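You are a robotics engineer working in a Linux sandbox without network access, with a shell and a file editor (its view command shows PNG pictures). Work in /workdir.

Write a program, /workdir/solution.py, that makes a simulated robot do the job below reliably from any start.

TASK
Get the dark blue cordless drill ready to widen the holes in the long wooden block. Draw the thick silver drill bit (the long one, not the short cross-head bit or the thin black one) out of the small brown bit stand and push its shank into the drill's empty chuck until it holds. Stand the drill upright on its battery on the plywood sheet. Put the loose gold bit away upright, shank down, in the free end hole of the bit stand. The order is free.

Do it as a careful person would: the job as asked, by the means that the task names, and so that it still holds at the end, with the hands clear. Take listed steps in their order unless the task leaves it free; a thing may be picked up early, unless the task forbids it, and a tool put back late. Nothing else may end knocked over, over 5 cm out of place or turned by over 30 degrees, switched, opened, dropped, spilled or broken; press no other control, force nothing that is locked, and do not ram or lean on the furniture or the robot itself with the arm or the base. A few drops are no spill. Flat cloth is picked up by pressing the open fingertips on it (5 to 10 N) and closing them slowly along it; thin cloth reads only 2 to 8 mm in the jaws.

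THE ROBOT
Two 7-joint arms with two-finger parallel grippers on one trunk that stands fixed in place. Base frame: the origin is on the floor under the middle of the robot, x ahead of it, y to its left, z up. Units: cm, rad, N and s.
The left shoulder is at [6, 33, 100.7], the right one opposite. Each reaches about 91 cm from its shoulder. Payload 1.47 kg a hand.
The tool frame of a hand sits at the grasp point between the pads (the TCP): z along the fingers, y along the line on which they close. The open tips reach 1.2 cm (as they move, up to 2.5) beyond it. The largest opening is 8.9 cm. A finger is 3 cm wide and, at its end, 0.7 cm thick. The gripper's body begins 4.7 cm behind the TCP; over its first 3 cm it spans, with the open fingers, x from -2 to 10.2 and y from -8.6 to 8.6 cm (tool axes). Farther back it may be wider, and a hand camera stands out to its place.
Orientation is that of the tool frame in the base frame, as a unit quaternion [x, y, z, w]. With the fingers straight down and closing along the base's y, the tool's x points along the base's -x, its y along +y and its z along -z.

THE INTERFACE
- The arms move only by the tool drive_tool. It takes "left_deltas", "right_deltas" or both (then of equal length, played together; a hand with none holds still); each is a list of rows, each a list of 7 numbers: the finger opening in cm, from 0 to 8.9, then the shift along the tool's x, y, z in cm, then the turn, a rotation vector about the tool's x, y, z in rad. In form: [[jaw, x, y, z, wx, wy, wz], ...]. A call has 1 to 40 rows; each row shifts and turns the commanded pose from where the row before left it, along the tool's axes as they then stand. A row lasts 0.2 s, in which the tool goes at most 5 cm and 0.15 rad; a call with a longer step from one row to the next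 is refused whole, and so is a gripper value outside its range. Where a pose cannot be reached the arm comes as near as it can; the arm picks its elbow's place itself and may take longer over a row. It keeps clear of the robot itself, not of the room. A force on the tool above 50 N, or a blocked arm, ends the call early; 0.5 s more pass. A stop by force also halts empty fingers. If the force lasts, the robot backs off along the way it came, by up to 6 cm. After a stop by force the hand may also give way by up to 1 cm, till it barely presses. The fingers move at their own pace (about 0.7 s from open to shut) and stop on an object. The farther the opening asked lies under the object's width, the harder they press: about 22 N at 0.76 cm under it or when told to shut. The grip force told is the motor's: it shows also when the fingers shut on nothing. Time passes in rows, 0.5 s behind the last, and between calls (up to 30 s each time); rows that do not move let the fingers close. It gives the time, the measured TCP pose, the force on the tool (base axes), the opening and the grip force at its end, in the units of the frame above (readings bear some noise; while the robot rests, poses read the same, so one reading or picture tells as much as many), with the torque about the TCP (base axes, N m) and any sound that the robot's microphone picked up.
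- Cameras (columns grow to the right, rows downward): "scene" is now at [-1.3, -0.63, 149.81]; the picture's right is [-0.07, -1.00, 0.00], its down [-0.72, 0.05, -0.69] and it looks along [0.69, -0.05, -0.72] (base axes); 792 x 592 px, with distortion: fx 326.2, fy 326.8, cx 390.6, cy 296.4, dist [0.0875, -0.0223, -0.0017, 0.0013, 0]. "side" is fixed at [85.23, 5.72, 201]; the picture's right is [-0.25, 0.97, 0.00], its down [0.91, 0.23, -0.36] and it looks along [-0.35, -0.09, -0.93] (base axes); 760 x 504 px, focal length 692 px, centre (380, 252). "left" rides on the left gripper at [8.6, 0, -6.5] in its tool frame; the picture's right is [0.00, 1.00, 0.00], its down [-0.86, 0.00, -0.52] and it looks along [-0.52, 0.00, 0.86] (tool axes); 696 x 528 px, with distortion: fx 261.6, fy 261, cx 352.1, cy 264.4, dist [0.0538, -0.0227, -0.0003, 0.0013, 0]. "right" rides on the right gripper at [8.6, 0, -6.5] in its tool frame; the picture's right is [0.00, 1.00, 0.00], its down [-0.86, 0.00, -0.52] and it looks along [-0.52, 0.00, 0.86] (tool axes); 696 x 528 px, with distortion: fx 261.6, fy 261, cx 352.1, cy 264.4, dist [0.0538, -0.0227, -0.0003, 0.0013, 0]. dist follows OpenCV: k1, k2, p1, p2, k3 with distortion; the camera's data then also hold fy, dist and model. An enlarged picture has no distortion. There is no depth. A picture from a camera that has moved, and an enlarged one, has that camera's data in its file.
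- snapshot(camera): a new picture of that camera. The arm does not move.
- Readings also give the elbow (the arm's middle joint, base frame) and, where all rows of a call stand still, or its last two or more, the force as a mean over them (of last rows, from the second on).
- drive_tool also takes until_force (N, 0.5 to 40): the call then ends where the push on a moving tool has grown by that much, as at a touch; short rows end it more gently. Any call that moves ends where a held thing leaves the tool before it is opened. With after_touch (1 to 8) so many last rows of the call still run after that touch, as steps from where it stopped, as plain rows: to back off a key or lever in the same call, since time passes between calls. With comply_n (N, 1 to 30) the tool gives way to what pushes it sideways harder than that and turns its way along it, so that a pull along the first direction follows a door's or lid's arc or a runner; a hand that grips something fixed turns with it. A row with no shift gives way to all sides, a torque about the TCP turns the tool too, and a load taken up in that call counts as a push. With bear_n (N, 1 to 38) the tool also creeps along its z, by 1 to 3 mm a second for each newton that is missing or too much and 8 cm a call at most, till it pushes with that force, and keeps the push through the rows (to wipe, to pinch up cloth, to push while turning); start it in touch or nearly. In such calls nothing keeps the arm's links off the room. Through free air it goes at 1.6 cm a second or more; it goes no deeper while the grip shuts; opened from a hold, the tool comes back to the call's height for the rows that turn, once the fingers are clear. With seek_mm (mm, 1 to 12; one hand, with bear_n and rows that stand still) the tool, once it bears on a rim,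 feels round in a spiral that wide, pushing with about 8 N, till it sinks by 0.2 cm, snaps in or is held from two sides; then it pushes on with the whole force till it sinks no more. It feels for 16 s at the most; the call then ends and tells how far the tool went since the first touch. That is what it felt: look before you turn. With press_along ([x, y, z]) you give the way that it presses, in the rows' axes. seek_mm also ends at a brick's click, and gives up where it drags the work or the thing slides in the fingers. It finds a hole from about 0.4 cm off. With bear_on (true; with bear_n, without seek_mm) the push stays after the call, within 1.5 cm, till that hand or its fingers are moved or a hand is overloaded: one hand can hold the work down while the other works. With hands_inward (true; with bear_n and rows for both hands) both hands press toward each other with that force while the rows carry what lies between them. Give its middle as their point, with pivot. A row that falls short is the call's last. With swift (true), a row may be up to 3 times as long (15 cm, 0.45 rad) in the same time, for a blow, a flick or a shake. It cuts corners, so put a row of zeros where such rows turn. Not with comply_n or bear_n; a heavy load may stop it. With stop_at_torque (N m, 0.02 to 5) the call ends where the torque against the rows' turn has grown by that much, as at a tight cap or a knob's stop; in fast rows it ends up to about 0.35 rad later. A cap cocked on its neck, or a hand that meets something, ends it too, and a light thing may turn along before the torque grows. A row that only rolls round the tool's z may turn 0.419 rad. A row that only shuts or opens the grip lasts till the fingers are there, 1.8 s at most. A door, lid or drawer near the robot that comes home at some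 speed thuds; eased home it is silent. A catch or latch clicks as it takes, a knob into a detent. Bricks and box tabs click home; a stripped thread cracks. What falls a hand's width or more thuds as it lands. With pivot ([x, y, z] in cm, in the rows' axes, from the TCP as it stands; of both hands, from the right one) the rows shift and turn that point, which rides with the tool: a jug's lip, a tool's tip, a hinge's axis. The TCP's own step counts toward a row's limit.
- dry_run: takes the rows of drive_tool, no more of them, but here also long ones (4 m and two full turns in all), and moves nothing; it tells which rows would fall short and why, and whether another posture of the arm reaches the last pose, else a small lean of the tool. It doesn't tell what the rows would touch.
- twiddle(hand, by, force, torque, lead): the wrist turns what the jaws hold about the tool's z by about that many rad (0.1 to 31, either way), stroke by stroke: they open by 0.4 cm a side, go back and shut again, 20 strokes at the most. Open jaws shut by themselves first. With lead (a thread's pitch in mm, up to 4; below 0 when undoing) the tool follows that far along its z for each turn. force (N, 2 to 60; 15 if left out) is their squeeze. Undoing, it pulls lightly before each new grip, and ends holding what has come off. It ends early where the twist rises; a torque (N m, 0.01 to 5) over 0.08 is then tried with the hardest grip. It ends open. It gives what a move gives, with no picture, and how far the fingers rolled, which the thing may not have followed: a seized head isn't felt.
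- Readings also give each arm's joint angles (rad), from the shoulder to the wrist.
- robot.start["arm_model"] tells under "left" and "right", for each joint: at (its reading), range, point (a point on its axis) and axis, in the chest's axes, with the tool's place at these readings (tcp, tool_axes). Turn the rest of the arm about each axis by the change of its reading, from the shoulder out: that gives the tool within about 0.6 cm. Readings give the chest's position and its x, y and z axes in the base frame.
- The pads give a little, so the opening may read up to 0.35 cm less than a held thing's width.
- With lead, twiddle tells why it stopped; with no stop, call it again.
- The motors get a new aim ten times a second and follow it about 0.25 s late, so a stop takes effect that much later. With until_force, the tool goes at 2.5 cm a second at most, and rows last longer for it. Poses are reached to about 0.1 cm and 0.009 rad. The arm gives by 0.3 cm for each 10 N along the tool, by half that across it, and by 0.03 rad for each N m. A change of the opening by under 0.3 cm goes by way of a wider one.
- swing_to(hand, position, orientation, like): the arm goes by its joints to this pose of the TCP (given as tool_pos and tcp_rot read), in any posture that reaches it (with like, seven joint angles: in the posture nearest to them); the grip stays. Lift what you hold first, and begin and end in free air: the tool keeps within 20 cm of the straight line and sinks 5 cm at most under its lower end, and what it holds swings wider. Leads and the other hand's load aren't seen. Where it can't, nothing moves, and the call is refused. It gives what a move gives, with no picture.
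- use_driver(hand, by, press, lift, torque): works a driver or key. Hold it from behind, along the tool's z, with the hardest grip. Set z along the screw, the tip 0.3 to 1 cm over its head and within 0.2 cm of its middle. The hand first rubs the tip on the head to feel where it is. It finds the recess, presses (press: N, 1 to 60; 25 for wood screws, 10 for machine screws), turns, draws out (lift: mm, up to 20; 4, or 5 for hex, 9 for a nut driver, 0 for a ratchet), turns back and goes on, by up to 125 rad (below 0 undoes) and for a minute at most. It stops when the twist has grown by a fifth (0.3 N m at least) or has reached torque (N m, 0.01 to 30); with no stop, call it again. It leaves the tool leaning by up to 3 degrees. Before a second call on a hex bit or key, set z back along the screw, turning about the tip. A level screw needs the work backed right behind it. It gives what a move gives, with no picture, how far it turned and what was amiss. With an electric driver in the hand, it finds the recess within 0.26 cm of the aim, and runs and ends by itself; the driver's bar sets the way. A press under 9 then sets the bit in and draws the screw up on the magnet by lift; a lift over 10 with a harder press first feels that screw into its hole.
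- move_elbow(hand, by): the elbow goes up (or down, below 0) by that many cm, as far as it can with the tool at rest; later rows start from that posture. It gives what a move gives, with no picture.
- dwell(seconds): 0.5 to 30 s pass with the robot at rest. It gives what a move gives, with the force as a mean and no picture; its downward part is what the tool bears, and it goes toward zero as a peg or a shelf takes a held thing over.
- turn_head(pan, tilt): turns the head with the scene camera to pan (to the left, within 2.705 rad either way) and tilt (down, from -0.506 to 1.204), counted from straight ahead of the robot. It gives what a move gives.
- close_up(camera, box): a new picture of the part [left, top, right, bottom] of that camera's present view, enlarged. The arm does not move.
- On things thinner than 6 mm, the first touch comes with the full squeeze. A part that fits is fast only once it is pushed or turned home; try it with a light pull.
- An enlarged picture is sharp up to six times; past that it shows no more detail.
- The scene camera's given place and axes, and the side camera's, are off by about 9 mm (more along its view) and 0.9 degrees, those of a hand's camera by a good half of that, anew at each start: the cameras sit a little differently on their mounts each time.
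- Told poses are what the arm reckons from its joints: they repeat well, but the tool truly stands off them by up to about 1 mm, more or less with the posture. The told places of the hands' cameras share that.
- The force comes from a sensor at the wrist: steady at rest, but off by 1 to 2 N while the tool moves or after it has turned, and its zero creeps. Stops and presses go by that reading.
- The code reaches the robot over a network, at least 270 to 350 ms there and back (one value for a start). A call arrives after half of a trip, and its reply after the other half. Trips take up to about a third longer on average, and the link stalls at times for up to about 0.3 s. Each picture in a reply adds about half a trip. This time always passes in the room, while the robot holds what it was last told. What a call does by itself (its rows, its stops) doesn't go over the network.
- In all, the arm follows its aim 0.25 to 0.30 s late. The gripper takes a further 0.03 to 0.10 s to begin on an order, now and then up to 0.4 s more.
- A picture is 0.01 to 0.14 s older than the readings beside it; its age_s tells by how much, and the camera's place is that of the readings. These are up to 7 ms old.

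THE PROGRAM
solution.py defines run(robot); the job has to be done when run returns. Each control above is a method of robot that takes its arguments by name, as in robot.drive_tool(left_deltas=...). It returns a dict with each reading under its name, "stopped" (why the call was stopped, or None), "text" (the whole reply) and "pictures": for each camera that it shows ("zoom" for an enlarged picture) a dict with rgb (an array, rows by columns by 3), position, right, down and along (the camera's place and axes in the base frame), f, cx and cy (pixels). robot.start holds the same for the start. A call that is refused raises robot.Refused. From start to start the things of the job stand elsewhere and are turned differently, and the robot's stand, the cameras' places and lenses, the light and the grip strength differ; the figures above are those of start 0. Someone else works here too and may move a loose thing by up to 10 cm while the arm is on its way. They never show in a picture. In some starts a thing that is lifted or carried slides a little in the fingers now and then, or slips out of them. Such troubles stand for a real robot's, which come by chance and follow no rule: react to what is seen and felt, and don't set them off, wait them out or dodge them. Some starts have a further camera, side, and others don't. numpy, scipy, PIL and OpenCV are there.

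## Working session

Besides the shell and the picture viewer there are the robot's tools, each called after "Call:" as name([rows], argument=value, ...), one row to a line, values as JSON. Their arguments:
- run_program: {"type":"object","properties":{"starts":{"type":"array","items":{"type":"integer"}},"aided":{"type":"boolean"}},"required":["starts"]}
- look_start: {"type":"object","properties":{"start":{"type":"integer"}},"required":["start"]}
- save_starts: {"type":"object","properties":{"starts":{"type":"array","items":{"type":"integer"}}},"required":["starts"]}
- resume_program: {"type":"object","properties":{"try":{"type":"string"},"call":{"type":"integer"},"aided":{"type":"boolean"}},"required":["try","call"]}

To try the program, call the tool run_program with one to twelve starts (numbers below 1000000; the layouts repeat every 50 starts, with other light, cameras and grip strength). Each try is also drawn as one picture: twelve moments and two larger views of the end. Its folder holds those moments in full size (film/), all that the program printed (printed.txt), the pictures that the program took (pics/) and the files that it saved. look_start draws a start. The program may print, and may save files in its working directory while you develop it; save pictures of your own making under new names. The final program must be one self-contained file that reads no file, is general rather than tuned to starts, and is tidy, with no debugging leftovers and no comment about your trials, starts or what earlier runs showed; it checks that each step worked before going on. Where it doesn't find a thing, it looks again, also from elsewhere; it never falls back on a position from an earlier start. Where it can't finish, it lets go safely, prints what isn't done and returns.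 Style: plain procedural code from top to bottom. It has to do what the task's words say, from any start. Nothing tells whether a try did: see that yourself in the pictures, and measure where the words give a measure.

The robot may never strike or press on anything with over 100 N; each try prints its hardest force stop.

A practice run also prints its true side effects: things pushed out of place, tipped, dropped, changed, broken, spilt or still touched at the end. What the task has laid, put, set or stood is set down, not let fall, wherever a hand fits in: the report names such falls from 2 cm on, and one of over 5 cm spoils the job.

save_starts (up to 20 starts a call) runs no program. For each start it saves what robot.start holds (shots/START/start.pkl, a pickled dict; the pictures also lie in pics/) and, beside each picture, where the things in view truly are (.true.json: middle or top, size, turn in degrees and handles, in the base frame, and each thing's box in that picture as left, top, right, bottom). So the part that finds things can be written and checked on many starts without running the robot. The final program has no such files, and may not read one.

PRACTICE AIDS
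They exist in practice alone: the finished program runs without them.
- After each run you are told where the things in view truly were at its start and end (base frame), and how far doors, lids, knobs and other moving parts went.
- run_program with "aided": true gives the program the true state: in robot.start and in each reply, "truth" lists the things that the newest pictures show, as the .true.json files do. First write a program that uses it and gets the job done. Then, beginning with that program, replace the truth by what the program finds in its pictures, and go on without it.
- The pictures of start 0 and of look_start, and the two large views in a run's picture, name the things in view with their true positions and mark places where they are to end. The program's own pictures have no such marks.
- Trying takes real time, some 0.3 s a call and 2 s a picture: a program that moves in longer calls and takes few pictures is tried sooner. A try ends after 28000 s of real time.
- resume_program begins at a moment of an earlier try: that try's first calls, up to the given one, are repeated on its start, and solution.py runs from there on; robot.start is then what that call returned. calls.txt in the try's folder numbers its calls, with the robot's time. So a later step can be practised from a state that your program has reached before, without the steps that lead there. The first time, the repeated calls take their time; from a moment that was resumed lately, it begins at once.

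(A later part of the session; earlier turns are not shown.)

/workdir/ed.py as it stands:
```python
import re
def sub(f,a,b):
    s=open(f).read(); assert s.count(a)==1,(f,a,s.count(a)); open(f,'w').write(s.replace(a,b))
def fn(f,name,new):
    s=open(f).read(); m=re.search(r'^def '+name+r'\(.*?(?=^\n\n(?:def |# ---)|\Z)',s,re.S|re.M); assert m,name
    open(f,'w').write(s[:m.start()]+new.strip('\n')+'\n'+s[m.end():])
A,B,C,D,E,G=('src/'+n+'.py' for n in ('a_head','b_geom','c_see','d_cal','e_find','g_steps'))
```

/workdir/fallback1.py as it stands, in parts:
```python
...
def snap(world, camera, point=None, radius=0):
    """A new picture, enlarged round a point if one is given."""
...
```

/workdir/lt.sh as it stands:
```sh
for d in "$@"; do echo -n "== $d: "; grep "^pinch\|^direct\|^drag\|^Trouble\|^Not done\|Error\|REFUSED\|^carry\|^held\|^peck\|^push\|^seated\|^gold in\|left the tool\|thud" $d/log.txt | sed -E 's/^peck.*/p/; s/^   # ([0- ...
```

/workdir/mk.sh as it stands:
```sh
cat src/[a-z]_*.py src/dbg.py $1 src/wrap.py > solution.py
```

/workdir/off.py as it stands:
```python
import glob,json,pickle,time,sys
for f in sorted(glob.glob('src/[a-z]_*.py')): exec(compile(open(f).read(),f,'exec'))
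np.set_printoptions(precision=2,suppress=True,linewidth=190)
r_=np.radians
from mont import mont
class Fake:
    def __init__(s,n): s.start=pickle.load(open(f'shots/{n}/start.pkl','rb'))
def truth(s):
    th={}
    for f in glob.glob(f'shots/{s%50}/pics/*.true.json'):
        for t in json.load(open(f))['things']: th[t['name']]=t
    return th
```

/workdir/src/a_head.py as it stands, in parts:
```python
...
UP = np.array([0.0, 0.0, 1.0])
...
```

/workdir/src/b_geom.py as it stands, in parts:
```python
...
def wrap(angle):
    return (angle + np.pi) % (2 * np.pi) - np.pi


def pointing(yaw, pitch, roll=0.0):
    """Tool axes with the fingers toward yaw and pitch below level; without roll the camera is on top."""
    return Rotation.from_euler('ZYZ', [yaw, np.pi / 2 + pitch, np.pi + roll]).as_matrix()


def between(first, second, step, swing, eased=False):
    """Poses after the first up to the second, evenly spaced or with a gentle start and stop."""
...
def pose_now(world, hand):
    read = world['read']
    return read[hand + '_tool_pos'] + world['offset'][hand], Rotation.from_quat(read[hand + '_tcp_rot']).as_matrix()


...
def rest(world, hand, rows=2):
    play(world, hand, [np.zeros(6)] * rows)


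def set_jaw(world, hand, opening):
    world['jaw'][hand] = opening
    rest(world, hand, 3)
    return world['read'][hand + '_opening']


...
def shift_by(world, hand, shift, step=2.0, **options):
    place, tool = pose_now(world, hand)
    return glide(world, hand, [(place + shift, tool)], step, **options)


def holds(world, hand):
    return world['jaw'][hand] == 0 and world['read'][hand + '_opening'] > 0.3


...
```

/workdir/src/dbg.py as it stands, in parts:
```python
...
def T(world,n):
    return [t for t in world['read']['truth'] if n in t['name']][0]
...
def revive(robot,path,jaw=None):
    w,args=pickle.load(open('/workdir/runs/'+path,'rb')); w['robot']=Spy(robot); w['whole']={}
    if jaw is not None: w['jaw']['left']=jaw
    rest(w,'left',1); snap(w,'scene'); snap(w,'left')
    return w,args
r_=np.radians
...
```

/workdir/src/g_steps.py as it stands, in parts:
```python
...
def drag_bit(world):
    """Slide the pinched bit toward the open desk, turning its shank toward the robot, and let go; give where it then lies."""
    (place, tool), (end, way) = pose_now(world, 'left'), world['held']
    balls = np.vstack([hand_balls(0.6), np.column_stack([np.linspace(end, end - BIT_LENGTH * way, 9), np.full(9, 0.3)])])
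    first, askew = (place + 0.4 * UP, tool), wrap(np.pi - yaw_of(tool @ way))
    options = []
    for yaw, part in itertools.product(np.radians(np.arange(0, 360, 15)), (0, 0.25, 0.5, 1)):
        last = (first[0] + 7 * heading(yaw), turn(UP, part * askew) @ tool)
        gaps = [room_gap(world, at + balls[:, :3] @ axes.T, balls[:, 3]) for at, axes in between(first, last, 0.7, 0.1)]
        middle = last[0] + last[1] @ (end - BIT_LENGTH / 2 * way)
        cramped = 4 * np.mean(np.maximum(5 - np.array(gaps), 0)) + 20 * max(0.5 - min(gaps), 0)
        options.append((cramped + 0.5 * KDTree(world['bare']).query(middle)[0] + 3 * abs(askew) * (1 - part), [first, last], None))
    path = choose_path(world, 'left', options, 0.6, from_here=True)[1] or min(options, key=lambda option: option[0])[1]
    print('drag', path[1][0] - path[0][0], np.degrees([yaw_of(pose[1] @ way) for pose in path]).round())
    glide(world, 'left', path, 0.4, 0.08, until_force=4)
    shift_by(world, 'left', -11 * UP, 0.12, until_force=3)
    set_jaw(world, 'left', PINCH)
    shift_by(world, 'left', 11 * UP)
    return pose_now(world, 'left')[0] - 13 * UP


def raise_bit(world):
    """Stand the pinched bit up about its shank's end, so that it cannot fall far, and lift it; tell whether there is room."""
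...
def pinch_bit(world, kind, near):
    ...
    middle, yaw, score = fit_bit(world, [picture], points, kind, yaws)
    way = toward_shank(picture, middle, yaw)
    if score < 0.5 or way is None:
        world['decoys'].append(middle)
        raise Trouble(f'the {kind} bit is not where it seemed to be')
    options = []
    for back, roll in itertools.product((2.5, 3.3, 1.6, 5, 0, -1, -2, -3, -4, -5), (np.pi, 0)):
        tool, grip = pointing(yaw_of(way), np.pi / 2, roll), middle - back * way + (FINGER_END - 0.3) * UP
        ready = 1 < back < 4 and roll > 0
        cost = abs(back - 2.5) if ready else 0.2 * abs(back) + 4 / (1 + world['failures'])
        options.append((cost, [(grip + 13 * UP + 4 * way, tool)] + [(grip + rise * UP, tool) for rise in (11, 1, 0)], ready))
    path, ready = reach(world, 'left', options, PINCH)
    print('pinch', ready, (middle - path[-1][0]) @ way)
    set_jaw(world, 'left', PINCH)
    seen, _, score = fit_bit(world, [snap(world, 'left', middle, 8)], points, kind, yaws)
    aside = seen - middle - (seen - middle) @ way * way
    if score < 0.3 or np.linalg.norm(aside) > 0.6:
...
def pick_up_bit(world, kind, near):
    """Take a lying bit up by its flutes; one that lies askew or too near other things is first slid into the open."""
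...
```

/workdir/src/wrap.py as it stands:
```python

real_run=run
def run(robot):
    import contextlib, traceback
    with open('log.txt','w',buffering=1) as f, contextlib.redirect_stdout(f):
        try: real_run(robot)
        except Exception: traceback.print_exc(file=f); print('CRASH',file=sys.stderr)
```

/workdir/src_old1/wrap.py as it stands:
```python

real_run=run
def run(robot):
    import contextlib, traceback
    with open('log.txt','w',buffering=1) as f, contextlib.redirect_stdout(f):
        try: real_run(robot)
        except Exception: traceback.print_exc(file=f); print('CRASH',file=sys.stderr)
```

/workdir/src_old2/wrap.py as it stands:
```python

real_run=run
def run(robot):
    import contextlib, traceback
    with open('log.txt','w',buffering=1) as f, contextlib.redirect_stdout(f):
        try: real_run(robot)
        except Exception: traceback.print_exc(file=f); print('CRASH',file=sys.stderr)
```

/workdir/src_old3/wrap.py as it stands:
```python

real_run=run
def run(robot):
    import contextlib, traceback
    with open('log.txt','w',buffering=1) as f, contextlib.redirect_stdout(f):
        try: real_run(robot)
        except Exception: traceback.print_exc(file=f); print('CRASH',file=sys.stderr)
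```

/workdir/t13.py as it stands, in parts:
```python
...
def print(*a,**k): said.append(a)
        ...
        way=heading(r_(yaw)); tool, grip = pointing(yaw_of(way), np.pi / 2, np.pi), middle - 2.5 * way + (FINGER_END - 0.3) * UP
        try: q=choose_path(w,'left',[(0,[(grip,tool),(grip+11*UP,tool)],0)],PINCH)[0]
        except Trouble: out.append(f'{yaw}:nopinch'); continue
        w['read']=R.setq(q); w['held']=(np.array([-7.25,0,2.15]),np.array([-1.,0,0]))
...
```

```bash
cd /workdir && python3 - <<'E'
exec(open('ed.py').read())
sub(G,"ready = 1 < back < 4 and roll > 0","ready = 1 < back < 4 and roll > 0 and way[1] > -0.2  # a shank that points to the right would flip the wrist")
sub(G,"wrap(np.pi - ","wrap(2.7 - ")
s=open('t13.py').read()
s=s.replace("        try: q=choose_path","        q=choose_path").replace("        except Trouble: out.append(f'{yaw}:nopinch')","        if q is None: out.append(f'{yaw}:nopinch')")
open('t13.py','w').write(s)
E
(python3 t13.py "(191,-11)" $(cd runs; ls -d 033* 036*33 | grep -v t17) > o1.txt 2>&1 & python3 t13.py "(191,-11)" $(cd runs; ls -d 031* 034* | grep -v t17) > o2.txt 2>&1; wait; cat o1.txt o2.txt)
```

```text
033_start10 [60. 15.] [69.  8.] 191:(4, -110)@-84 3s -11:(0, -90)@-84 2s
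033_start11 [54. 15.] [46. 27.] 191:(4, -130)@-72 1s -11:(0, -110)@-72 1s
033_start13 [55. 15.] [44. 30.] 191:(4, -110)@-72 1s -11:(0, -100)@-72 2s
033_start14 [55. 15.] [70.  9.] 191:(4, -110)@-84 2s -11:(0, -100)@-84 2s
033_start16 [55. 20.] [56. 11.] 191:(0, -110)@-96 1s -11:(0, -90)@-96 2s
033_start18 [49. 12.] [56. 17.] 191:(0, -100)@-36 3s [45. 13. 95.][ 58.  21. 102.] dn-0.1 -11:(7, -100)@-36 3s [54. 13. 95.][ 67.  27. 107.] dn-0.0
033_start19 [55. 15.] [58. 23.] 191:(7, -100)@-84 1s -11:(4, -110)@-84 1s
033_start22 [58. 20.] [72.  6.] 191:(0, -110)@-84 2s -11:(2, -90)@-84 2s
033_start4 [60. 15.] [73.  8.] 191:(0, -110)@-84 2s -11:(0, -90)@-84 2s
033_start6 [70. 14.] [60. 28.] 191:(0, -100)@-72 2s -11:(4, -80)@-72 4s
033_start8 [55. 10.] [47. 24.] 191:(4, -120)@-72 1s -11:nopinch
036_start33 [49. 23.] [63.  8.] 191:(0, -120)@-36 3s [45.  8. 95.][ 71.  24. 110.] dn-0.0 -11:(0, -100)@-36 2s [54.  8. 95.][ 66.  24. 108.] dn-0.0
031_start0 [52. 25.] [53. 14.] 191:(0, -120)@-96 1s -11:(0, -100)@-96 2s
031_start12 [60. 15.] [68.  8.] 191:(0, -110)@-84 3s -11:(0, -90)@-84 2s
031_start15 [64. 22.] [61. 10.] 191:(0, -100)@-84 1s -11:(2, -90)@-96 2s
031_start20 [48. 17.] [67. 11.] 191:(0, -130)@-84 1s -11:(0, -100)@-84 1s
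031_start3 [54. 10.] [54. 22.] 191:(7, -120)@-84 1s -11:(0, -100)@-84 1s
031_start9 [55. 15.] [54.  7.] 191:(4, -110)@-96 1s -11:(0, -100)@-96 1s
034_start18 [44. 14.] [56. 17.] 191:(0, -120)@-36 3s [40. 15. 95.][ 63.  22. 108.] dn-0.0 -11:(0, -90)@-36 3s [49. 15. 95.][ 58.  25. 103.] dn-0.2
034_start21 [55. 15.] [85. 26.] 191:(0, -120)@-60 3s -11:(0, -100)@-60 3s
034_start23 [55. 12.] [52. 16.] 191:(4, -120)@-96 1s -11:nopinch
034_start25 [46. 16.] [59. 12.] 191:(0, -140)@-96 1s -11:(0, -100)@-84 2s
034_start26 [59. 12.] [69.  2.] 191:(2, -120)@-84 3s -11:(0, -90)@-84 2s
034_start27 [52. 20.] [55. 11.] 191:(0, -110)@-84 1s -11:(0, -100)@-96 2s
034_start28 [67. 14.] [59. 26.] 191:(7, -100)@-84 1s -11:nopinch
```

```bash
cd /workdir && cat > x13.py <<'E'
_carry=carry_bit; DONE=set()
def carry_bit(world,options,ignore):
    key=bool(ignore)
    if key not in DONE:
        DONE.add(key)
        rng=np.random.default_rng(int(abs(world['robot'].start['left_tool_pos'][0])*100)+key)
        global glide
        g=glide
        def half(world,hand,path,*a,**k):
            P=between(pose_now(world,hand),path[0],1.5,0.12); f=rng.uniform(0,1)
            g(world,hand,[P[int(f*len(P))]],*a,**k)
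            set_jaw(world,'left',1.2); set_jaw(world,'left',0); rest(world,'left',5); snap(world,'scene'); rest(world,'left',1)
            print('Trouble DROP %.2f'%f,[(t['centre'],t['yaw'],t['tilt']) for t in world['read']['truth'] if ('silver' if key else 'gold') in t['name']])
            return True
        glide=half
        try: return _carry(world,options,ignore)
        finally: glide=g
    return _carry(world,options,ignore)
E
sed -i 's/\^direct\\|/^direct\\|^raise\\|/' lt.sh; sh mk.sh x13.py && python3 -c "import solution"
```

```text
(no output)
```

Call:
run_program(starts=[29,30,31,32], aided=true)

```text
start 29: the program ran to its end; ended at 1041 s after 505 calls; force stops 0; side effects: bit tipped; bit was dropped, not set down; picture: runs/037_start29/film.png
truly, at the start (base frame, cm): drill chuck middle [65.0, 21.0, 106.2], turned to -0.0 degrees (shut 0.0, open 360.0); cordless angle drill middle [65.0, 23.1, 94.4], turned -90.0 degrees; plywood sheet top [62.0, -32.0, 76.2], turned 90.0 degrees; gold drill bit middle [54.8, 10.0, 75.3], turned 90.0 degrees; first bit stand hole top [50.1, 14.7, 76.0], turned -99.0 degrees; bar clamp middle [42.4, -4.5, 68.1], turned 152.0 degrees; wooden block middle [55.6, -14.2, 80.6], turned 90.0 degrees; drill direction switch middle [65.5, 23.9, 96.2], slid to 0.5 (shut -0.5, open 0.5)
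truly, at the end (base frame, cm): drill chuck middle [54.0, -30.2, 107.4], turned to -1.5 degrees (shut 0.0, open 360.0); cordless angle drill middle [55.6, -31.5, 95.6], turned 140.0 degrees; plywood sheet top [62.0, -32.0, 76.2], turned 90.0 degrees; gold drill bit middle [50.2, 14.7, 80.7], turned -55.0 degrees; first bit stand hole top [50.1, 14.7, 76.0], turned -100.0 degrees; drill direction switch middle [55.9, -32.4, 97.4], slid to 0.5 (shut -0.5, open 0.5); drill trigger middle [55.3, -31.2, 94.1], slid to -0.0 (shut 0.0, open 0.7)
truly, parts that move: drill chuck turns from 0 (shut) to 360 (open) degrees: -0 at the start, -1.5 to -0 on the way, -1.5 at the end; drill direction switch slides from -5 (shut) to 5 (open) mm: 5 at the start, 5 to 5 on the way, 5 at the end; drill trigger slides from 0 (shut) to 7 (open) mm: -0 at the start, -0 to -0 on the way, -0 at the end; quieter key slides from 0 (shut) to 2 (open) mm: -0 at the start, -0 to -0 on the way, -0 at the end; louder key slides from 0 (shut) to 2 (open) mm: -0 at the start, -0 to -0 on the way, -0 at the end; sleep key slides from 0 (shut) to 2 (open) mm: -0 at the start, -0 to -0 on the way, -0 at the end; mute key slides from 0 (shut) to 2 (open) mm: -0 at the start, -0 to -0 on the way, -0 at the end; escape key slides from 0 (shut) to 4 (open) mm: -0 at the start, -0 to -0 on the way, -0 at the end

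start 30: the program ran to its end; ended at 2263 s after 1253 calls; force stops 0; side effects: bit tipped; bit was dropped, not set down; picture: runs/037_start30/film.png
truly, at the start (base frame, cm): drill chuck middle [60.0, 21.0, 106.2], turned to -0.0 degrees (shut 0.0, open 360.0); cordless angle drill middle [60.0, 23.1, 94.4], turned -90.0 degrees; plywood sheet top [57.0, -32.0, 76.2], turned 90.0 degrees; gold drill bit middle [49.7, 10.0, 75.3], turned 90.0 degrees; first bit stand hole top [48.3, 26.7, 76.0], turned 104.0 degrees; wooden block middle [50.7, -14.2, 80.6], turned 90.0 degrees; bar clamp middle [37.4, -4.5, 68.1], turned 152.0 degrees; drill direction switch middle [60.5, 23.9, 96.2], slid to 0.5 (shut -0.5, open 0.5); drill trigger middle [60.0, 22.6, 92.9], slid to -0.0 (shut 0.0, open 0.7)
truly, at the end (base frame, cm): drill chuck middle [53.9, -29.6, 107.4], turned to -2.6 degrees (shut 0.0, open 360.0); cordless angle drill middle [55.5, -30.9, 95.6], turned 140.0 degrees; plywood sheet top [57.0, -32.0, 76.2], turned 90.0 degrees; gold drill bit middle [45.4, 6.6, 79.7], turned 79.0 degrees; first bit stand hole top [48.3, 26.7, 76.0], turned 104.0 degrees; drill direction switch middle [55.7, -31.8, 97.4], slid to 0.5 (shut -0.5, open 0.5); drill trigger middle [55.1, -30.6, 94.1], slid to -0.0 (shut 0.0, open 0.7)
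truly, parts that move: drill chuck turns from 0 (shut) to 360 (open) degrees: -0 at the start, -2.6 to -0 on the way, -2.6 at the end; drill direction switch slides from -5 (shut) to 5 (open) mm: 5 at the start, 5 to 5 on the way, 5 at the end; drill trigger slides from 0 (shut) to 7 (open) mm: -0 at the start, -0 to -0 on the way, -0 at the end; sleep key slides from 0 (shut) to 2 (open) mm: -0 at the start, -0 to -0 on the way, -0 at the end; louder key slides from 0 (shut) to 2 (open) mm: -0 at the start, -0 to -0 on the way, -0 at the end; escape key slides from 0 (shut) to 4 (open) mm: -0 at the start, -0 to -0 on the way, -0 at the end; f-one key slides from 0 (shut) to 4 (open) mm: -0 at the start, -0 to -0 on the way, -0 at the end; f-two key slides from 0 (shut) to 4 (open) mm: -0 at the start, -0 to -0 on the way, -0 at the end

start 31: the program ran to its end; ended at 1571 s after 808 calls; force stops 0; side effects: none; picture: runs/037_start31/film.png
truly, at the start (base frame, cm): drill chuck middle [65.0, 21.0, 106.2], turned to -0.0 degrees (shut 0.0, open 360.0); cordless angle drill middle [65.0, 23.1, 94.4], turned -90.0 degrees; plywood sheet top [62.0, -32.0, 76.2], turned 90.0 degrees; gold drill bit middle [54.8, 10.0, 75.3], turned 90.0 degrees; first bit stand hole top [67.9, 4.4, 76.0], turned 8.0 degrees
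truly, at the end (base frame, cm): drill chuck middle [53.5, -29.2, 107.4], turned to 2.9 degrees (shut 0.0, open 360.0); cordless angle drill middle [55.1, -30.5, 95.6], turned 141.0 degrees; plywood sheet top [62.0, -32.0, 76.2], turned 90.0 degrees; gold drill bit middle [52.8, 8.8, 79.7], turned 14.0 degrees; first bit stand hole top [67.9, 4.4, 76.0], turned 8.0 degrees; thick silver drill bit middle [50.2, -26.5, 107.4], turned 51.0 degrees; drill direction switch middle [55.4, -31.4, 97.4], slid to 0.5 (shut -0.5, open 0.5); drill trigger middle [54.8, -30.2, 94.1], slid to -0.0 (shut 0.0, open 0.7)
truly, parts that move: drill chuck turns from 0 (shut) to 360 (open) degrees: -0 at the start, -0 to 3.1 on the way, 2.9 at the end; drill direction switch slides from -5 (shut) to 5 (open) mm: 5 at the start, 5 to 5 on the way, 5 at the end; drill trigger slides from 0 (shut) to 7 (open) mm: -0 at the start, -0 to -0 on the way, -0 at the end; sleep key slides from 0 (shut) to 2 (open) mm: -0 at the start, -0 to -0 on the way, -0 at the end; quieter key slides from 0 (shut) to 2 (open) mm: -0 at the start, -0 to -0 on the way, -0 at the end; louder key slides from 0 (shut) to 2 (open) mm: -0 at the start, -0 to -0 on the way, -0 at the end; mute key slides from 0 (shut) to 2 (open) mm: -0 at the start, -0 to -0 on the way, -0 at the end; escape key slides from 0 (shut) to 4 (open) mm: -0 at the start, -0 to -0 on the way, -0 at the end

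start 32: the program ran to its end; ended at 2367 s after 1236 calls; force stops 0; side effects: bit tipped; picture: runs/037_start32/film.png
truly, at the start (base frame, cm): drill chuck middle [60.0, 21.0, 106.2], turned to -0.0 degrees (shut 0.0, open 360.0); cordless angle drill middle [60.0, 23.1, 94.4], turned -90.0 degrees; plywood sheet top [57.0, -32.0, 76.2], turned 90.0 degrees; gold drill bit middle [49.7, 10.0, 75.3], turned 90.0 degrees; first bit stand hole top [49.8, 23.1, 76.0], turned 52.0 degrees; drill direction switch middle [60.5, 23.9, 96.2], slid to 0.5 (shut -0.5, open 0.5); drill trigger middle [60.0, 22.6, 92.9], slid to -0.0 (shut 0.0, open 0.7)
truly, at the end (base frame, cm): drill chuck middle [53.3, -30.5, 107.4], turned to -2.7 degrees (shut 0.0, open 360.0); cordless angle drill middle [54.8, -31.8, 95.6], turned 138.0 degrees; plywood sheet top [57.0, -32.0, 76.2], turned 90.0 degrees; gold drill bit middle [42.7, 13.9, 78.7], turned -64.0 degrees; first bit stand hole top [49.8, 23.1, 76.0], turned 52.0 degrees; drill direction switch middle [55.0, -32.7, 97.4], slid to 0.5 (shut -0.5, open 0.5); drill trigger middle [54.5, -31.5, 94.1], slid to -0.0 (shut 0.0, open 0.7)
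truly, parts that move: drill chuck turns from 0 (shut) to 360 (open) degrees: -0 at the start, -2.7 to -0 on the way, -2.7 at the end; drill direction switch slides from -5 (shut) to 5 (open) mm: 5 at the start, 5 to 5 on the way, 5 at the end; drill trigger slides from 0 (shut) to 7 (open) mm: -0 at the start, -0 to -0 on the way, -0 at the end; sleep key slides from 0 (shut) to 2 (open) mm: -0 at the start, -0 to -0 on the way, -0 at the end; mute key slides from 0 (shut) to 2 (open) mm: -0 at the start, -0 to -0 on the way, -0 at the end; quieter key slides from 0 (shut) to 2 (open) mm: -0 at the start, -0 to -0 on the way, -0 at the end; escape key slides from 0 (shut) to 4 (open) mm: -0 at the start, -0 to -0 on the way, -0 at the end; f-one key slides from 0 (shut) to 4 (open) mm: -0 at the start, -0 to -0 on the way, -0 at the end
```

```bash
cd /workdir; sh lt.sh runs/037* | sed 's/Trouble in putting the gold bit away/Tg/g; s/Trouble in fitting the silver bit/Ts/g'
```

```text
== runs/037_start29: carry 95 [ 57. -31. 106.22];direct True;120 play<rest<set_jaw<half thud;Trouble DROP 0.47 [([52.5, 2.3, 75.4], 85.0, 90)];Ts: the left arm was stopped on its way;pinch True 2.49;raise (4, -140);direct True;175 play<rest<set_jaw<half thud;Trouble DROP 0.23 [([54.8, 10.0, 75.3], 90.0, 90)];Ts: the left arm was stopped on its way;pinch False -0.99;drag [-1.81 6.76 0. ] [ 85. 120.];pinch True 2.49;raise (1, -90);direct False;REF;REF;REF;REF;Ts: the left arm has no clear way to its next posture;REF;REF;REF;REF;REF;REF;Ts: the left arm has no clear way there;REF;REF;REF;REF;REF;REF;Ts: the left arm has no clear way there;direct False;REF;REF;REF;REF;REF;REF;Ts: the left arm has no clear way there;direct False;REF;REF;REF;REF;REF;REF;Ts: the left arm has no clear way there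;direct False;REF;REF;REF;REF;REF;REF;Ts: the left arm has no clear way there;direct False;REF;REF;REF;REF;REF;REF;Ts: the left arm has no clear way there;direct False;REF;REF;REF;REF;REF;REF;Ts: the left arm has no clear way there;direct False;REF;REF;REF;REF;REF;REF;Ts: the left arm has no clear way there;direct False;REF;REF;REF;REF;REF;REF;Ts: the left arm has no clear way there;Not done: fitting the silver bit;REF;REF;REF;REF;REF;REF;Trouble in letting go of the drill: the left arm has no clear way there;REF;REF;REF;REF;pinch True 2.5;raise (7, -100);direct True;held [-7.46 0. 1.34] 182.0 0.54;p;seated True 2.47;gold in 1.0;
== runs/037_start30: carry 105 [ 57. -31. 105.98];direct True;121 play<rest<set_jaw<half thud;Trouble DROP 0.25 [([66.1, -2.8, 75.4], 81.0, 90)];Ts: the left arm was stopped on its way;Ts: the silver bit is not where it seemed to be;Ts: the silver bit is not where it seemed to be;Ts: the silver bit is not where it seemed to be;Ts: the silver bit is not where it seemed to be;Ts: the silver bit is not where it seemed to be;Ts: the silver bit is not where it seemed to be;Ts: the silver bit is not where it seemed to be;Ts: the left arm has no clear way there;Ts: the silver bit is not where it seemed to be;Ts: the left arm has no clear way there;Ts: the left arm has no clear way there;Not done: fitting the silver bit;pinch True 2.50;raise (7, -130);direct True;632 play<rest<set_jaw<half thud;Trouble DROP 0.11 [([45.4, 6.6, 79.7], 79.0, 0)];Tg: the left arm was stopped on its way;Tg: the gold bit is not in sight;Tg: the gold bit is not in sight;Tg: the gold bit is not in sight;Tg: the gold bit is not in sight;Tg: the gold bit is not in sight;Tg: the gold bit is not in sight;Tg: the gold bit is not in sight;Tg: the gold bit is not in sight;Tg: the gold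 bit is not in sight;Tg: the gold bit is not in sight;Tg: the gold bit is not in sight;Not done: putting the gold bit away;
== runs/037_start31: carry 95 [ 57. -31. 106.24];direct True;Trouble DROP 0.77 [([49.2, -16.7, 104.2], -101.0, 77)];Ts: the left arm was stopped on its way;direct True;held [-1.36 0. 8.48] 99.00 0.90;direct True;held [-1.45 0. 8.38] 101.00 0.91;p;push 14 2.62 True;pinch True 1.60;raise (0, -110);direct True;207 play<glide<half<carry_bit thud;Trouble DROP 0.66 [([52.8, 8.8, 79.7], 14.0, 0)];Tg: the left arm was stopped on its way;Tg: the gold bit is not in sight;Tg: the gold bit is not in sight;Tg: the gold bit is not in sight;Tg: the gold bit is not in sight;Tg: the gold bit is not in sight;Tg: the gold bit is not in sight;Tg: the gold bit is not in sight;Tg: the gold bit is not in sight;Tg: the gold bit is not in sight;Tg: the gold bit is not in sight;Tg: the gold bit is not in sight;Not done: putting the gold bit away;
== runs/037_start32: carry 95 [ 57. -31. 106.24];direct True;119 play<rest<set_jaw<half thud;Trouble DROP 0.51 [([51.3, -6.2, 76.6], 73.0, 90)];Ts: the left arm was stopped on its way;Ts: the silver bit is not where it seemed to be;Ts: the silver bit is not where it seemed to be;Ts: the silver bit is not where it seemed to be;Ts: the silver bit is not where it seemed to be;Ts: the silver bit is not where it seemed to be;Ts: the silver bit is not where it seemed to be;Ts: the silver bit is not where it seemed to be;Ts: the silver bit is not where it seemed to be;Ts: the silver bit is not where it seemed to be;Ts: the silver bit is not where it seemed to be;Ts: the silver bit is not where it seemed to be;Not done: fitting the silver bit;pinch True 2.5;raise (0, -150);direct True;Trouble DROP 0.47 [([42.7, 13.9, 78.7], -64.0, 91)];Tg: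 the left arm was stopped on its way;Tg: the gold bit is not in sight;Tg: the gold bit is not in sight;Tg: the gold bit is not in sight;Tg: the gold bit is not in sight;Tg: the gold bit is not in sight;Tg: the gold bit is not in sight;Tg: the gold bit is not in sight;Tg: the gold bit is not in sight;Tg: the gold bit is not in sight;Tg: the gold bit is not in sight;Tg: the gold bit is not in sight;Not done: putting the gold bit away;
```

```bash
cd /workdir && grep -h REFUSED runs/03*/log.txt | sort | uniq -c | cut -c1-250; grep -n -m1 -A14 "direct False" runs/037_start29/log.txt | cut -c1-200; for s in 30 32; do grep "^bit\|^ends\|^Trouble" runs/037_start$s/log.txt | sed -n 3,22p | cut -c1-70 | tr '\n' ';'; echo; done; grep -B4 "# 207" runs/037_start31/log.txt | cut -c1-220
```

```text
     96    # REFUSED swing_to it found no way there; nothing moved
386:direct False
387-   # REFUSED swing_to it found no way there; nothing moved
388-   # REFUSED swing_to it found no way there; nothing moved
389-   # REFUSED swing_to it found no way there; nothing moved
390-   # 256 travel<reach<carry_bit<carry_bit l t 528.7 [57.21, 16.79, 126.54] F [0.2, -2.5, 1.2] op 0.73 28.5 q [-1.4 -0.4  1.1  1.9  1.7  1.7 -0.3]  
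391-   # 257 travel<reach<carry_bit<carry_bit l t 529.9 [58.84, 19.88, 126.06] F [0.0, -2.3, 1.7] op 0.73 28.3 q [-1.4 -0.3  1.1  2.   1.8  1.6 -0.1]  
392-   # REFUSED swing_to it found no way there; nothing moved
393-Trouble in fitting the silver bit: the left arm has no clear way to its next posture
394-   # 258 travel<reach<look_from<locate_chuck l t 534.2 [63.17, 17.37, 128.08] F [0.8, -3.7, -0.9] op 0.73 27.2 q [-1.3 -0.5  1.1  1.8  1.4  1.1 -1.5]  
395-   # 259 travel<reach<look_from<locate_chuck l t 536.7 [52.3, -21.52, 115.58] F [0.3, -3.8, -2.2] op 0.73 28.2 q [-1.5 -1.3  1.1  1.4  1.9  1.5 -2.3]  
396-   # 260 play<rest<look_from<locate_chuck l t 537.8 [52.3, -21.52, 115.66] F [0.1, -3.9, -2.4] op 0.73 27.6 q [-1.5 -1.3  1.1  1.4  1.9  1.5 -2.3]  {'_mean force': [0.09, -3.88, -2.37]}
397-   # 261 close_up {'camera': 'left', 'box': [258, 127, 446, 270]}
398-   # REFUSED swing_to it found no way there; nothing moved
399-   # REFUSED swing_to it found no way there; nothing moved
400-   # REFUSED swing_to it found no way there; nothing moved
bit [82.16 -3.68 75.13] 0.0 0.69424486;bit [ 61.46 -39.86  76.33] 130.0 0.47468895;bit [ 33.56 -13.22  85.23] 90.0 0.42771927;bit [78.86 -3.68 75.13] -1.5000000000000002 0.69003975;ends [0.01 0.01];Trouble in fitting the silver bit: the silver bit is not where it seem;bit [66.14 -2.78 75.13] 175.0 0.556836;bit [ 60.38 -39.32  76.33] 145.0 0.4483189;bit [ 33.56 -13.22  85.23] 90.0 0.3963226;bit [69.08 -3.56 75.13] 178.0 0.63389575;ends [0.03 0.02];Trouble in fitting the silver bit: the silver bit is not where it seem;bit [46.88 18.82 75.13] 105.00000000000001 0.52307206;bit [ 61.46 -39.86  76.33] 130.0 0.46533895;bit [ 33.56 -13.22  85.23] 90.0 0.39929765;bit [46.16 21.94 75.13] 108.00000000000001 0.7421034;ends [0.02 0.02];Trouble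 in fitting the silver bit: the silver bit is not where it seem;bit [57.32 -3.68 75.13] 175.0 0.51782185;bit [ 61.46 -39.86  76.33] 130.0 0.4721711;
bit [50.66 19.18 75.39] 55.0 0.5869283;bit [72.8  -3.5  76.59] 0.0 0.4482704;bit [ 33.02 -13.04  85.49] 90.0 0.29806864;bit [44.78 23.8  75.39] 52.0 0.8054468;ends [0.04 0.01];Trouble in fitting the silver bit: the silver bit is not where it seem;bit [50.66 19.18 75.39] 55.0 0.5654742;bit [72.8  -3.5  76.59] 0.0 0.45473412;bit [ 33.02 -13.4   85.49] 90.0 0.2656914;bit [44.72 23.68 75.39] 52.0 0.80861664;ends [0.04 0.01];Trouble in fitting the silver bit: the silver bit is not where it seem;bit [50.66 19.18 75.39] 55.0 0.5655786;bit [72.8  -3.5  76.59] 0.0 0.43310517;bit [ 33.02 -13.22  85.49] 90.0 0.27245858;bit [44.72 23.68 75.39] 52.0 0.80702794;ends [0.04 0.01];Trouble in fitting the silver bit: the silver bit is not where it seem;bit [50.66 19.18 75.39] 55.0 0.5684994;bit [72.62 -3.5  76.59] 0.0 0.45503458;
   # 205 play<rest<set_jaw<pinch_bit l t 417.3 [56.35, 10.05, 77.49] F [-0.5, 1.9, 3.5] op 0.6 27.1 q [ 0.5  0.5 -0.1  1.9  0.1  0.7  0.4]  {'_mean force': [-0.59, 1.52, 3.65]}
raise (0, -110)
   # 206 play<glide<raise_bit<pick_up_bit l t 424.8 [50.59, 11.99, 94.0] F [-0.5, -1.2, -1.7] op 0.6 27.3 q [-1.   1.2  1.2  1.9  0.5  1.2 -2.1]  
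direct True
   # 207 play<glide<half<carry_bit l t 427.7 [58.79, 8.61, 93.93] F [-0.5, -1.3, -1.7] op 0.0 22.8 q [-0.9  1.2  1.2  1.8  0.6  1.  -2.1] in row 8 (left hand): the held thing left the tool {'heard': 'thud'}
```

```bash
cd /workdir && cat mont.py; ls runs/037_start30 | head -12 | tr '\n' ' '; ls runs/037_start30/pics | sed -n 28,60p | grep png | tr '\n' ' '; grep -n "close_up" runs/037_start30/log.txt | sed -n 17,34p | cut -c1-100; grep -n "close_up" runs/037_start32/log.txt | sed -n 20,28p | cut -c1-100
```

```text
import sys,cv2,numpy as np
def mont(ims,out,cols=4,w=400):
    ims=[cv2.imread(i) if isinstance(i,str) else i for i in ims]
    h=int(w*ims[0].shape[0]/ims[0].shape[1])
    ims=[cv2.resize(i,(w,h),interpolation=cv2.INTER_AREA if i.shape[1]>w else cv2.INTER_CUBIC) for i in ims]
    while len(ims)%cols: ims.append(np.zeros_like(ims[0]))
    cv2.imwrite(out,np.vstack([np.hstack(ims[i:i+cols]) for i in range(0,len(ims),cols)]))
if __name__=='__main__':
    mont(sys.argv[4:],sys.argv[1],int(sys.argv[2]),int(sys.argv[3]))
calls.txt film film.png k01_chuck.pkl k02_stand.pkl k03_chuck.pkl k04_stand.pkl k05_lying.pkl k06_chuck.pkl k07_stand.pkl k08_lying.pkl k09_chuck.pkl 047_zoom.png 050_zoom.png 052_zoom.png 079_zoom.png 084_zoom.png 089_zoom.png 094_zoom.png 097_zoom.png 1001_zoom.png 1005_left.png 1009_left.png 100_zoom.png 1013_left.png 1017_left.png 1022_left.png 1026_left.png 1030_left.png 159:   # 110 close_up {'camera': 'left', 'box': [235, 111, 466, 286]}
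195:   # 129 close_up {'camera': 'left', 'box': [258, 128, 446, 270]}
199:   # 133 close_up {'camera': 'left', 'box': [257, 127, 446, 270]}
203:   # 137 close_up {'camera': 'left', 'box': [259, 129, 446, 272]}
212:   # 141 close_up {'camera': 'left', 'box': [0, 0, 696, 528]}
215:   # 144 close_up {'camera': 'left', 'box': [0, 0, 696, 528]}
218:   # 147 close_up {'camera': 'left', 'box': [0, 0, 696, 528]}
222:   # 150 close_up {'camera': 'left', 'box': [236, 113, 467, 288]}
226:   # 154 close_up {'camera': 'left', 'box': [236, 112, 466, 287]}
242:   # 157 close_up {'camera': 'left', 'box': [0, 0, 696, 528]}
245:   # 160 close_up {'camera': 'left', 'box': [0, 0, 696, 528]}
249:   # 163 close_up {'camera': 'left', 'box': [0, 0, 696, 528]}
256:   # 167 close_up {'camera': 'left', 'box': [238, 114, 468, 288]}
263:   # 171 close_up {'camera': 'left', 'box': [258, 127, 446, 270]}
267:   # 175 close_up {'camera': 'left', 'box': [258, 127, 446, 270]}
271:   # 179 close_up {'camera': 'left', 'box': [260, 129, 448, 271]}
280:   # 183 close_up {'camera': 'left', 'box': [0, 0, 696, 528]}
283:   # 186 close_up {'camera': 'left', 'box': [0, 0, 696, 528]}
203:   # 135 close_up {'camera': 'left', 'box': [258, 129, 445, 271]}
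212:   # 139 close_up {'camera': 'left', 'box': [0, 0, 696, 528]}
215:   # 142 close_up {'camera': 'left', 'box': [0, 0, 696, 528]}
218:   # 145 close_up {'camera': 'left', 'box': [0, 0, 696, 528]}
222:   # 148 close_up {'camera': 'left', 'box': [237, 114, 466, 288]}
225:   # 151 close_up {'camera': 'left', 'box': [234, 111, 466, 286]}
241:   # 154 close_up {'camera': 'left', 'box': [0, 0, 696, 528]}
244:   # 157 close_up {'camera': 'left', 'box': [0, 0, 696, 528]}
247:   # 160 close_up {'camera': 'left', 'box': [0, 0, 696, 528]}
```

```bash
cd /workdir && A=runs/037_start30/pics; B=runs/037_start32/pics; python3 mont.py v/a.png 3 520 $A/157_zoom.png $A/160_zoom.png $A/163_zoom.png $B/154_zoom.png $B/157_zoom.png $B/160_zoom.png; cat $A/157_zoom.json | head -c 600; ls $A/157*
```

```text
[ WARN:0@0.012] global loadsave.cpp:275 findDecoder imread_('runs/037_start30/pics/157_zoom.png'): can't open/read file: check file path/integrity
[ WARN:0@0.027] global loadsave.cpp:275 findDecoder imread_('runs/037_start30/pics/163_zoom.png'): can't open/read file: check file path/integrity
[ WARN:0@0.043] global loadsave.cpp:275 findDecoder imread_('runs/037_start32/pics/157_zoom.png'): can't open/read file: check file path/integrity
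[ WARN:0@0.043] global loadsave.cpp:275 findDecoder imread_('runs/037_start32/pics/160_zoom.png'): can't open/read file: check file path/integrity
Traceback (most recent call last):
  File "/workdir/mont.py", line 9, in <module>
    mont(sys.argv[4:],sys.argv[1],int(sys.argv[2]),int(sys.argv[3]))
    ~~~~^^^^^^^^^^^^^^^^^^^^^^^^^^^^^^^^^^^^^^^^^^^^^^^^^^^^^^^^^^^^
  File "/workdir/mont.py", line 4, in mont
    h=int(w*ims[0].shape[0]/ims[0].shape[1])
            ^^^^^^^^^^^^
AttributeError: 'NoneType' object has no attribute 'shape'
cat: runs/037_start30/pics/157_zoom.json: No such file or directory
ls: cannot access 'runs/037_start30/pics/157*': No such file or directory
```

View /workdir/v/a.png

```text
The path /workdir/v/a.png does not exist. Please provide a valid path.
```

```bash
cd /workdir && A=runs/037_start30/pics; B=runs/037_start32/pics; ls $A | grep "^1[3-7]._" | tr '\n' ' '; echo; ls $B | grep "^1[3-7]._.*png" | tr '\n' ' '
```

```text
130_zoom.json 130_zoom.png 135_zoom.json 135_zoom.png 139_left.json 139_left.png 142_left.json 142_left.png 151_scene.json 151_scene.png 156_zoom.json 156_zoom.png 160_zoom.json 160_zoom.png 165_zoom.json 165_zoom.png 169_zoom.json 169_zoom.png 173_zoom.json 173_zoom.png 176_zoom.json 176_zoom.png 179_zoom.json 179_zoom.png 
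133_zoom.png 137_left.png 140_left.png 149_scene.png 154_zoom.png 159_zoom.png 163_zoom.png 168_zoom.png 171_zoom.png 174_zoom.png 178_zoom.png 
```

```bash
cd /workdir && A=runs/037_start30/pics; B=runs/037_start32/pics; la=$(ls $A/[12]??_zoom.png | awk -F/ '$4>="151"' | sed -n 9,11p); lb=$(ls $B/[12]??_zoom.png | awk -F/ '$4>="149"' | sed -n 9,11p); echo $la $lb; python3 mont.py v/a.png 3 520 $la $lb; cat $A/156_zoom.json | tr -d ' \n' | head -c 600
```

```text
runs/037_start30/pics/187_zoom.png runs/037_start30/pics/190_zoom.png runs/037_start30/pics/193_zoom.png runs/037_start32/pics/184_zoom.png runs/037_start32/pics/187_zoom.png runs/037_start32/pics/191_zoom.png
{"position":[42.77,-21.42,120.07],"right":[-0.3572,0.6129,-0.7047],"down":[0.5601,0.7444,0.3635],"along":[0.7475,-0.2649,-0.6092],"f":974.7,"cx":348.8,"cy":502.7,"age_s":0.023}
```

View /workdir/v/a.png

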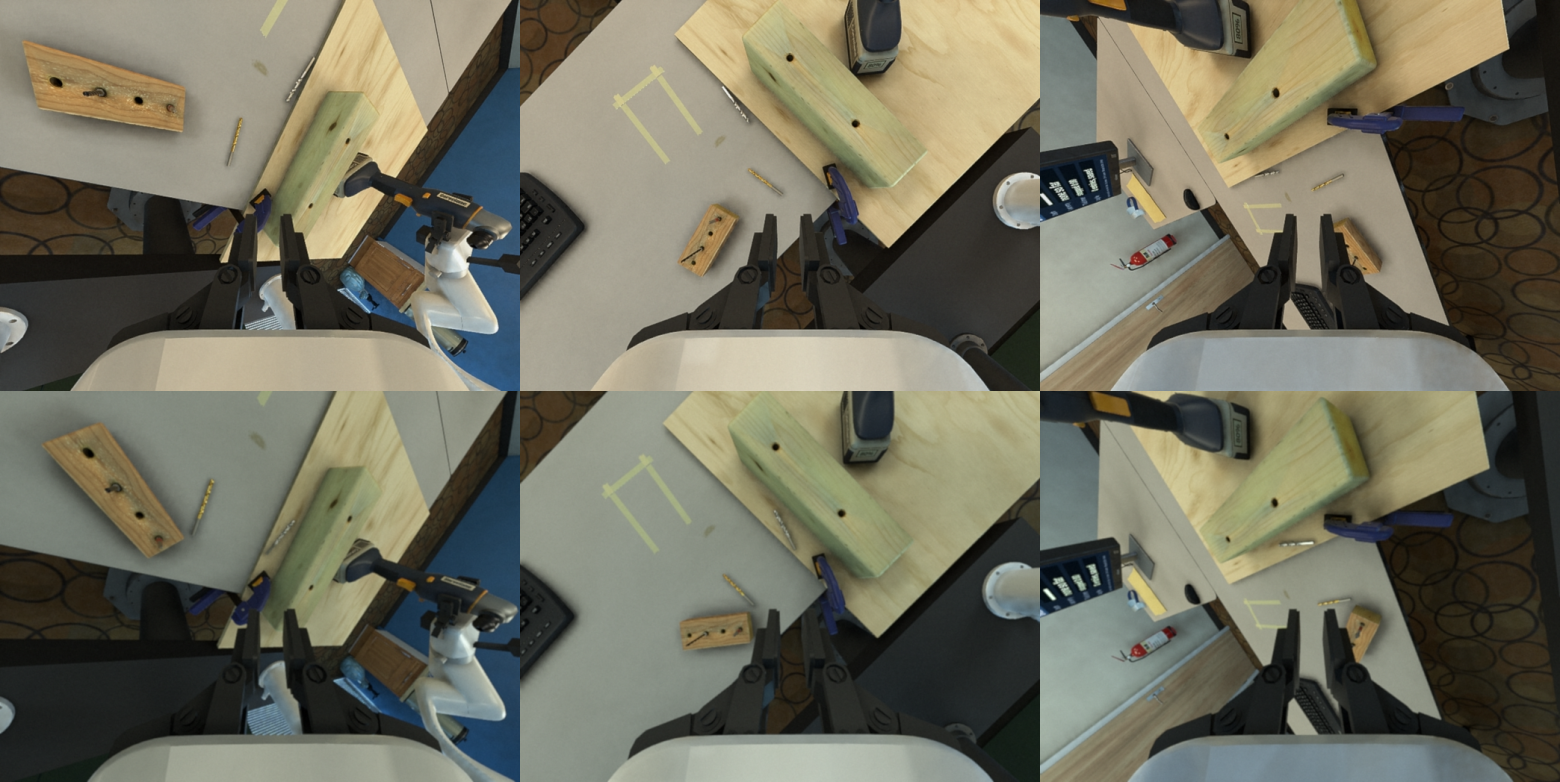

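```bash
cd /workdir && ls runs/037_start31 | head -12 | tr '\n' ' '; grep -n "^20[3-7] \|^21[0-9] \|^22[0-9] " runs/037_start31/calls.txt | grep "41[0-9]\.\|42[0-9]\." ; grep -n "^25[5-7] " runs/034_start26/calls.txt; cat > x14.py <<'E'
import glob
def stand_up(w):
    (place, tool), end = pose_now(w, 'left'), w['held'][0]
    shift_by(w,'left',(75.8-(place+tool@end)[2])*UP,1.5)
    shift_by(w,'left',-2*UP,0.06,until_force=2)
    set_jaw(w,'left',1.6)
def run(robot):
    w,a=revive(robot,sorted(glob.glob('/workdir/runs/037_start31/*lying.pkl'))[0].split('runs/')[1],0)
    w['held']=(np.array([-6.35,0,2.15]),np.array([-1.,0,0]))
    raise_bit(w)
    for k in range(26):
        if holds(w,'left'):
            P,R=pose_now(w,'left'); R=pointing(r_(-100),0)
            glide(w,'left',[(np.array([52,18,94.]),R)],1.5)
            if holds(w,'left'):
                snap(w,'left'); rest(w,'left',1); t=T(w,'gold'); P,R=pose_now(w,'left')
                print('IN   before set-down',R.T@(np.array(t['centre'])-P),t['tilt'])
                w['held']=(R.T@(np.array(t['centre'])-4.75*UP-P),w['held'][1])
                stand_up(w)
            else: print('IN LOST on way back')
        set_jaw(w,'left',1.6); shift_by(w,'left',5*UP)
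        snap(w,'scene'); rest(w,'left',1); t=T(w,'gold')
        print('IN   now',t['centre'],t['tilt'])
        if t['tilt']>10:
            try: pick_up_bit(w,'gold',np.array(t['centre']))
            except Trouble as e: print('IN',e)
            continue
        deep=(0.5,2.15)[k%2]; R=pointing(r_(-100),0); c=np.array(t['centre'])
        g=c+2.5*UP-deep*R[:,2]
        glide(w,'left',[(g+5*UP,R),(g,R)],1.5)
        set_jaw(w,'left',0); w['held']=(np.array([-7.25,0,deep]),np.array([-1.,0,0]))
        glide(w,'left',[(g+12*UP,R),(np.array([60,28,94.]),R),(np.array([50,25,94.]),R)],1.5)
        print('IN trial',k,'deep' if deep<1 else 'shallow','held' if holds(w,'left') else 'LOST',pose_now(w,'left')[0])
E
sh mk.sh x14.py
```

```text
calls.txt film film.png k01_chuck.pkl k02_stand.pkl k03_chuck.pkl k04_held.pkl k05_held.pkl k06_stand.pkl k07_lying.pkl k08_stand.pkl k09_stand.pkl 203:203 414.1 s drive_tool
204:204 415.6 s drive_tool
205:205 417.3 s drive_tool
206:206 424.8 s drive_tool
207:207 427.7 s drive_tool
255:255 515.7 s drive_tool
256:256 517.5 s drive_tool
257:257 522.2 s drive_tool
```

Call:
resume_program(try="037_start31", call=205, aided=true)

```text
start 31: the program ran to its end; ended at 1312 s after 407 calls; force stops 0; side effects: bit is still touched; picture: runs/038_start31/film.png
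truly, at the start (base frame, cm): drill chuck middle [65.0, 21.0, 106.2], turned to -0.0 degrees (shut 0.0, open 360.0); cordless angle drill middle [65.0, 23.1, 94.4], turned -90.0 degrees; plywood sheet top [62.0, -32.0, 76.2], turned 90.0 degrees; gold drill bit middle [54.8, 10.0, 75.3], turned 90.0 degrees; first bit stand hole top [67.9, 4.4, 76.0], turned 8.0 degrees
truly, at the end (base frame, cm): drill chuck middle [53.5, -29.2, 107.4], turned to 2.9 degrees (shut 0.0, open 360.0); cordless angle drill middle [55.1, -30.5, 95.6], turned 141.0 degrees; plywood sheet top [62.0, -32.0, 76.2], turned 90.0 degrees; gold drill bit middle [49.6, 22.9, 91.5], turned 13.0 degrees; first bit stand hole top [67.9, 4.4, 76.0], turned 8.0 degrees; cross-head driver bit middle [57.5, 2.8, 79.5], turned 8.0 degrees; thin black drill bit middle [64.4, 3.9, 80.7], turned 8.0 degrees; bit stand middle [62.7, 3.6, 76.7], turned 98.0 degrees; thick silver drill bit middle [50.2, -26.5, 107.4], turned 51.0 degrees; bar clamp middle [42.4, -4.5, 68.1], turned 152.0 degrees; masking tape strip middle [81.2, 15.7, 75.0], turned 172.0 degrees; drill direction switch middle [55.4, -31.4, 97.4], slid to 0.5 (shut -0.5, open 0.5); sliding clamp jaw middle [39.7, -3.1, 67.6], slid to 4.17 (shut 0.0, open 13.5); masking tape strip middle [80.2, 5.9, 75.0], turned 170.0 degrees; drill trigger middle [54.8, -30.2, 94.1], slid to -0.0 (shut 0.0, open 0.7); wooden block middle [55.7, -14.3, 80.6], turned 90.0 degrees
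truly, parts that move: drill chuck turns from 0 (shut) to 360 (open) degrees: -0 at the start, -0 to 3.1 on the way, 2.9 at the end; drill direction switch slides from -5 (shut) to 5 (open) mm: 5 at the start, 5 to 5 on the way, 5 at the end; drill trigger slides from 0 (shut) to 7 (open) mm: -0 at the start, -0 to -0 on the way, -0 at the end; accent key slides from 0 (shut) to 4 (open) mm: -0 at the start, -0 to -0 on the way, -0 at the end; one key slides from 0 (shut) to 4 (open) mm: -0 at the start, -0 to -0 on the way, -0 at the end; sliding clamp jaw slides from 0 (shut) to 135 (open) mm: 41.7 at the start, 41.7 to 41.7 on the way, 41.7 at the end; tab key slides from 0 (shut) to 4 (open) mm: -0 at the start, -0 to -0 on the way, -0 at the end; clamp pump lever turns from 0 (shut) to 19 (open) degrees: -0 at the start, -0 to -0 on the way, -0 at the end
```

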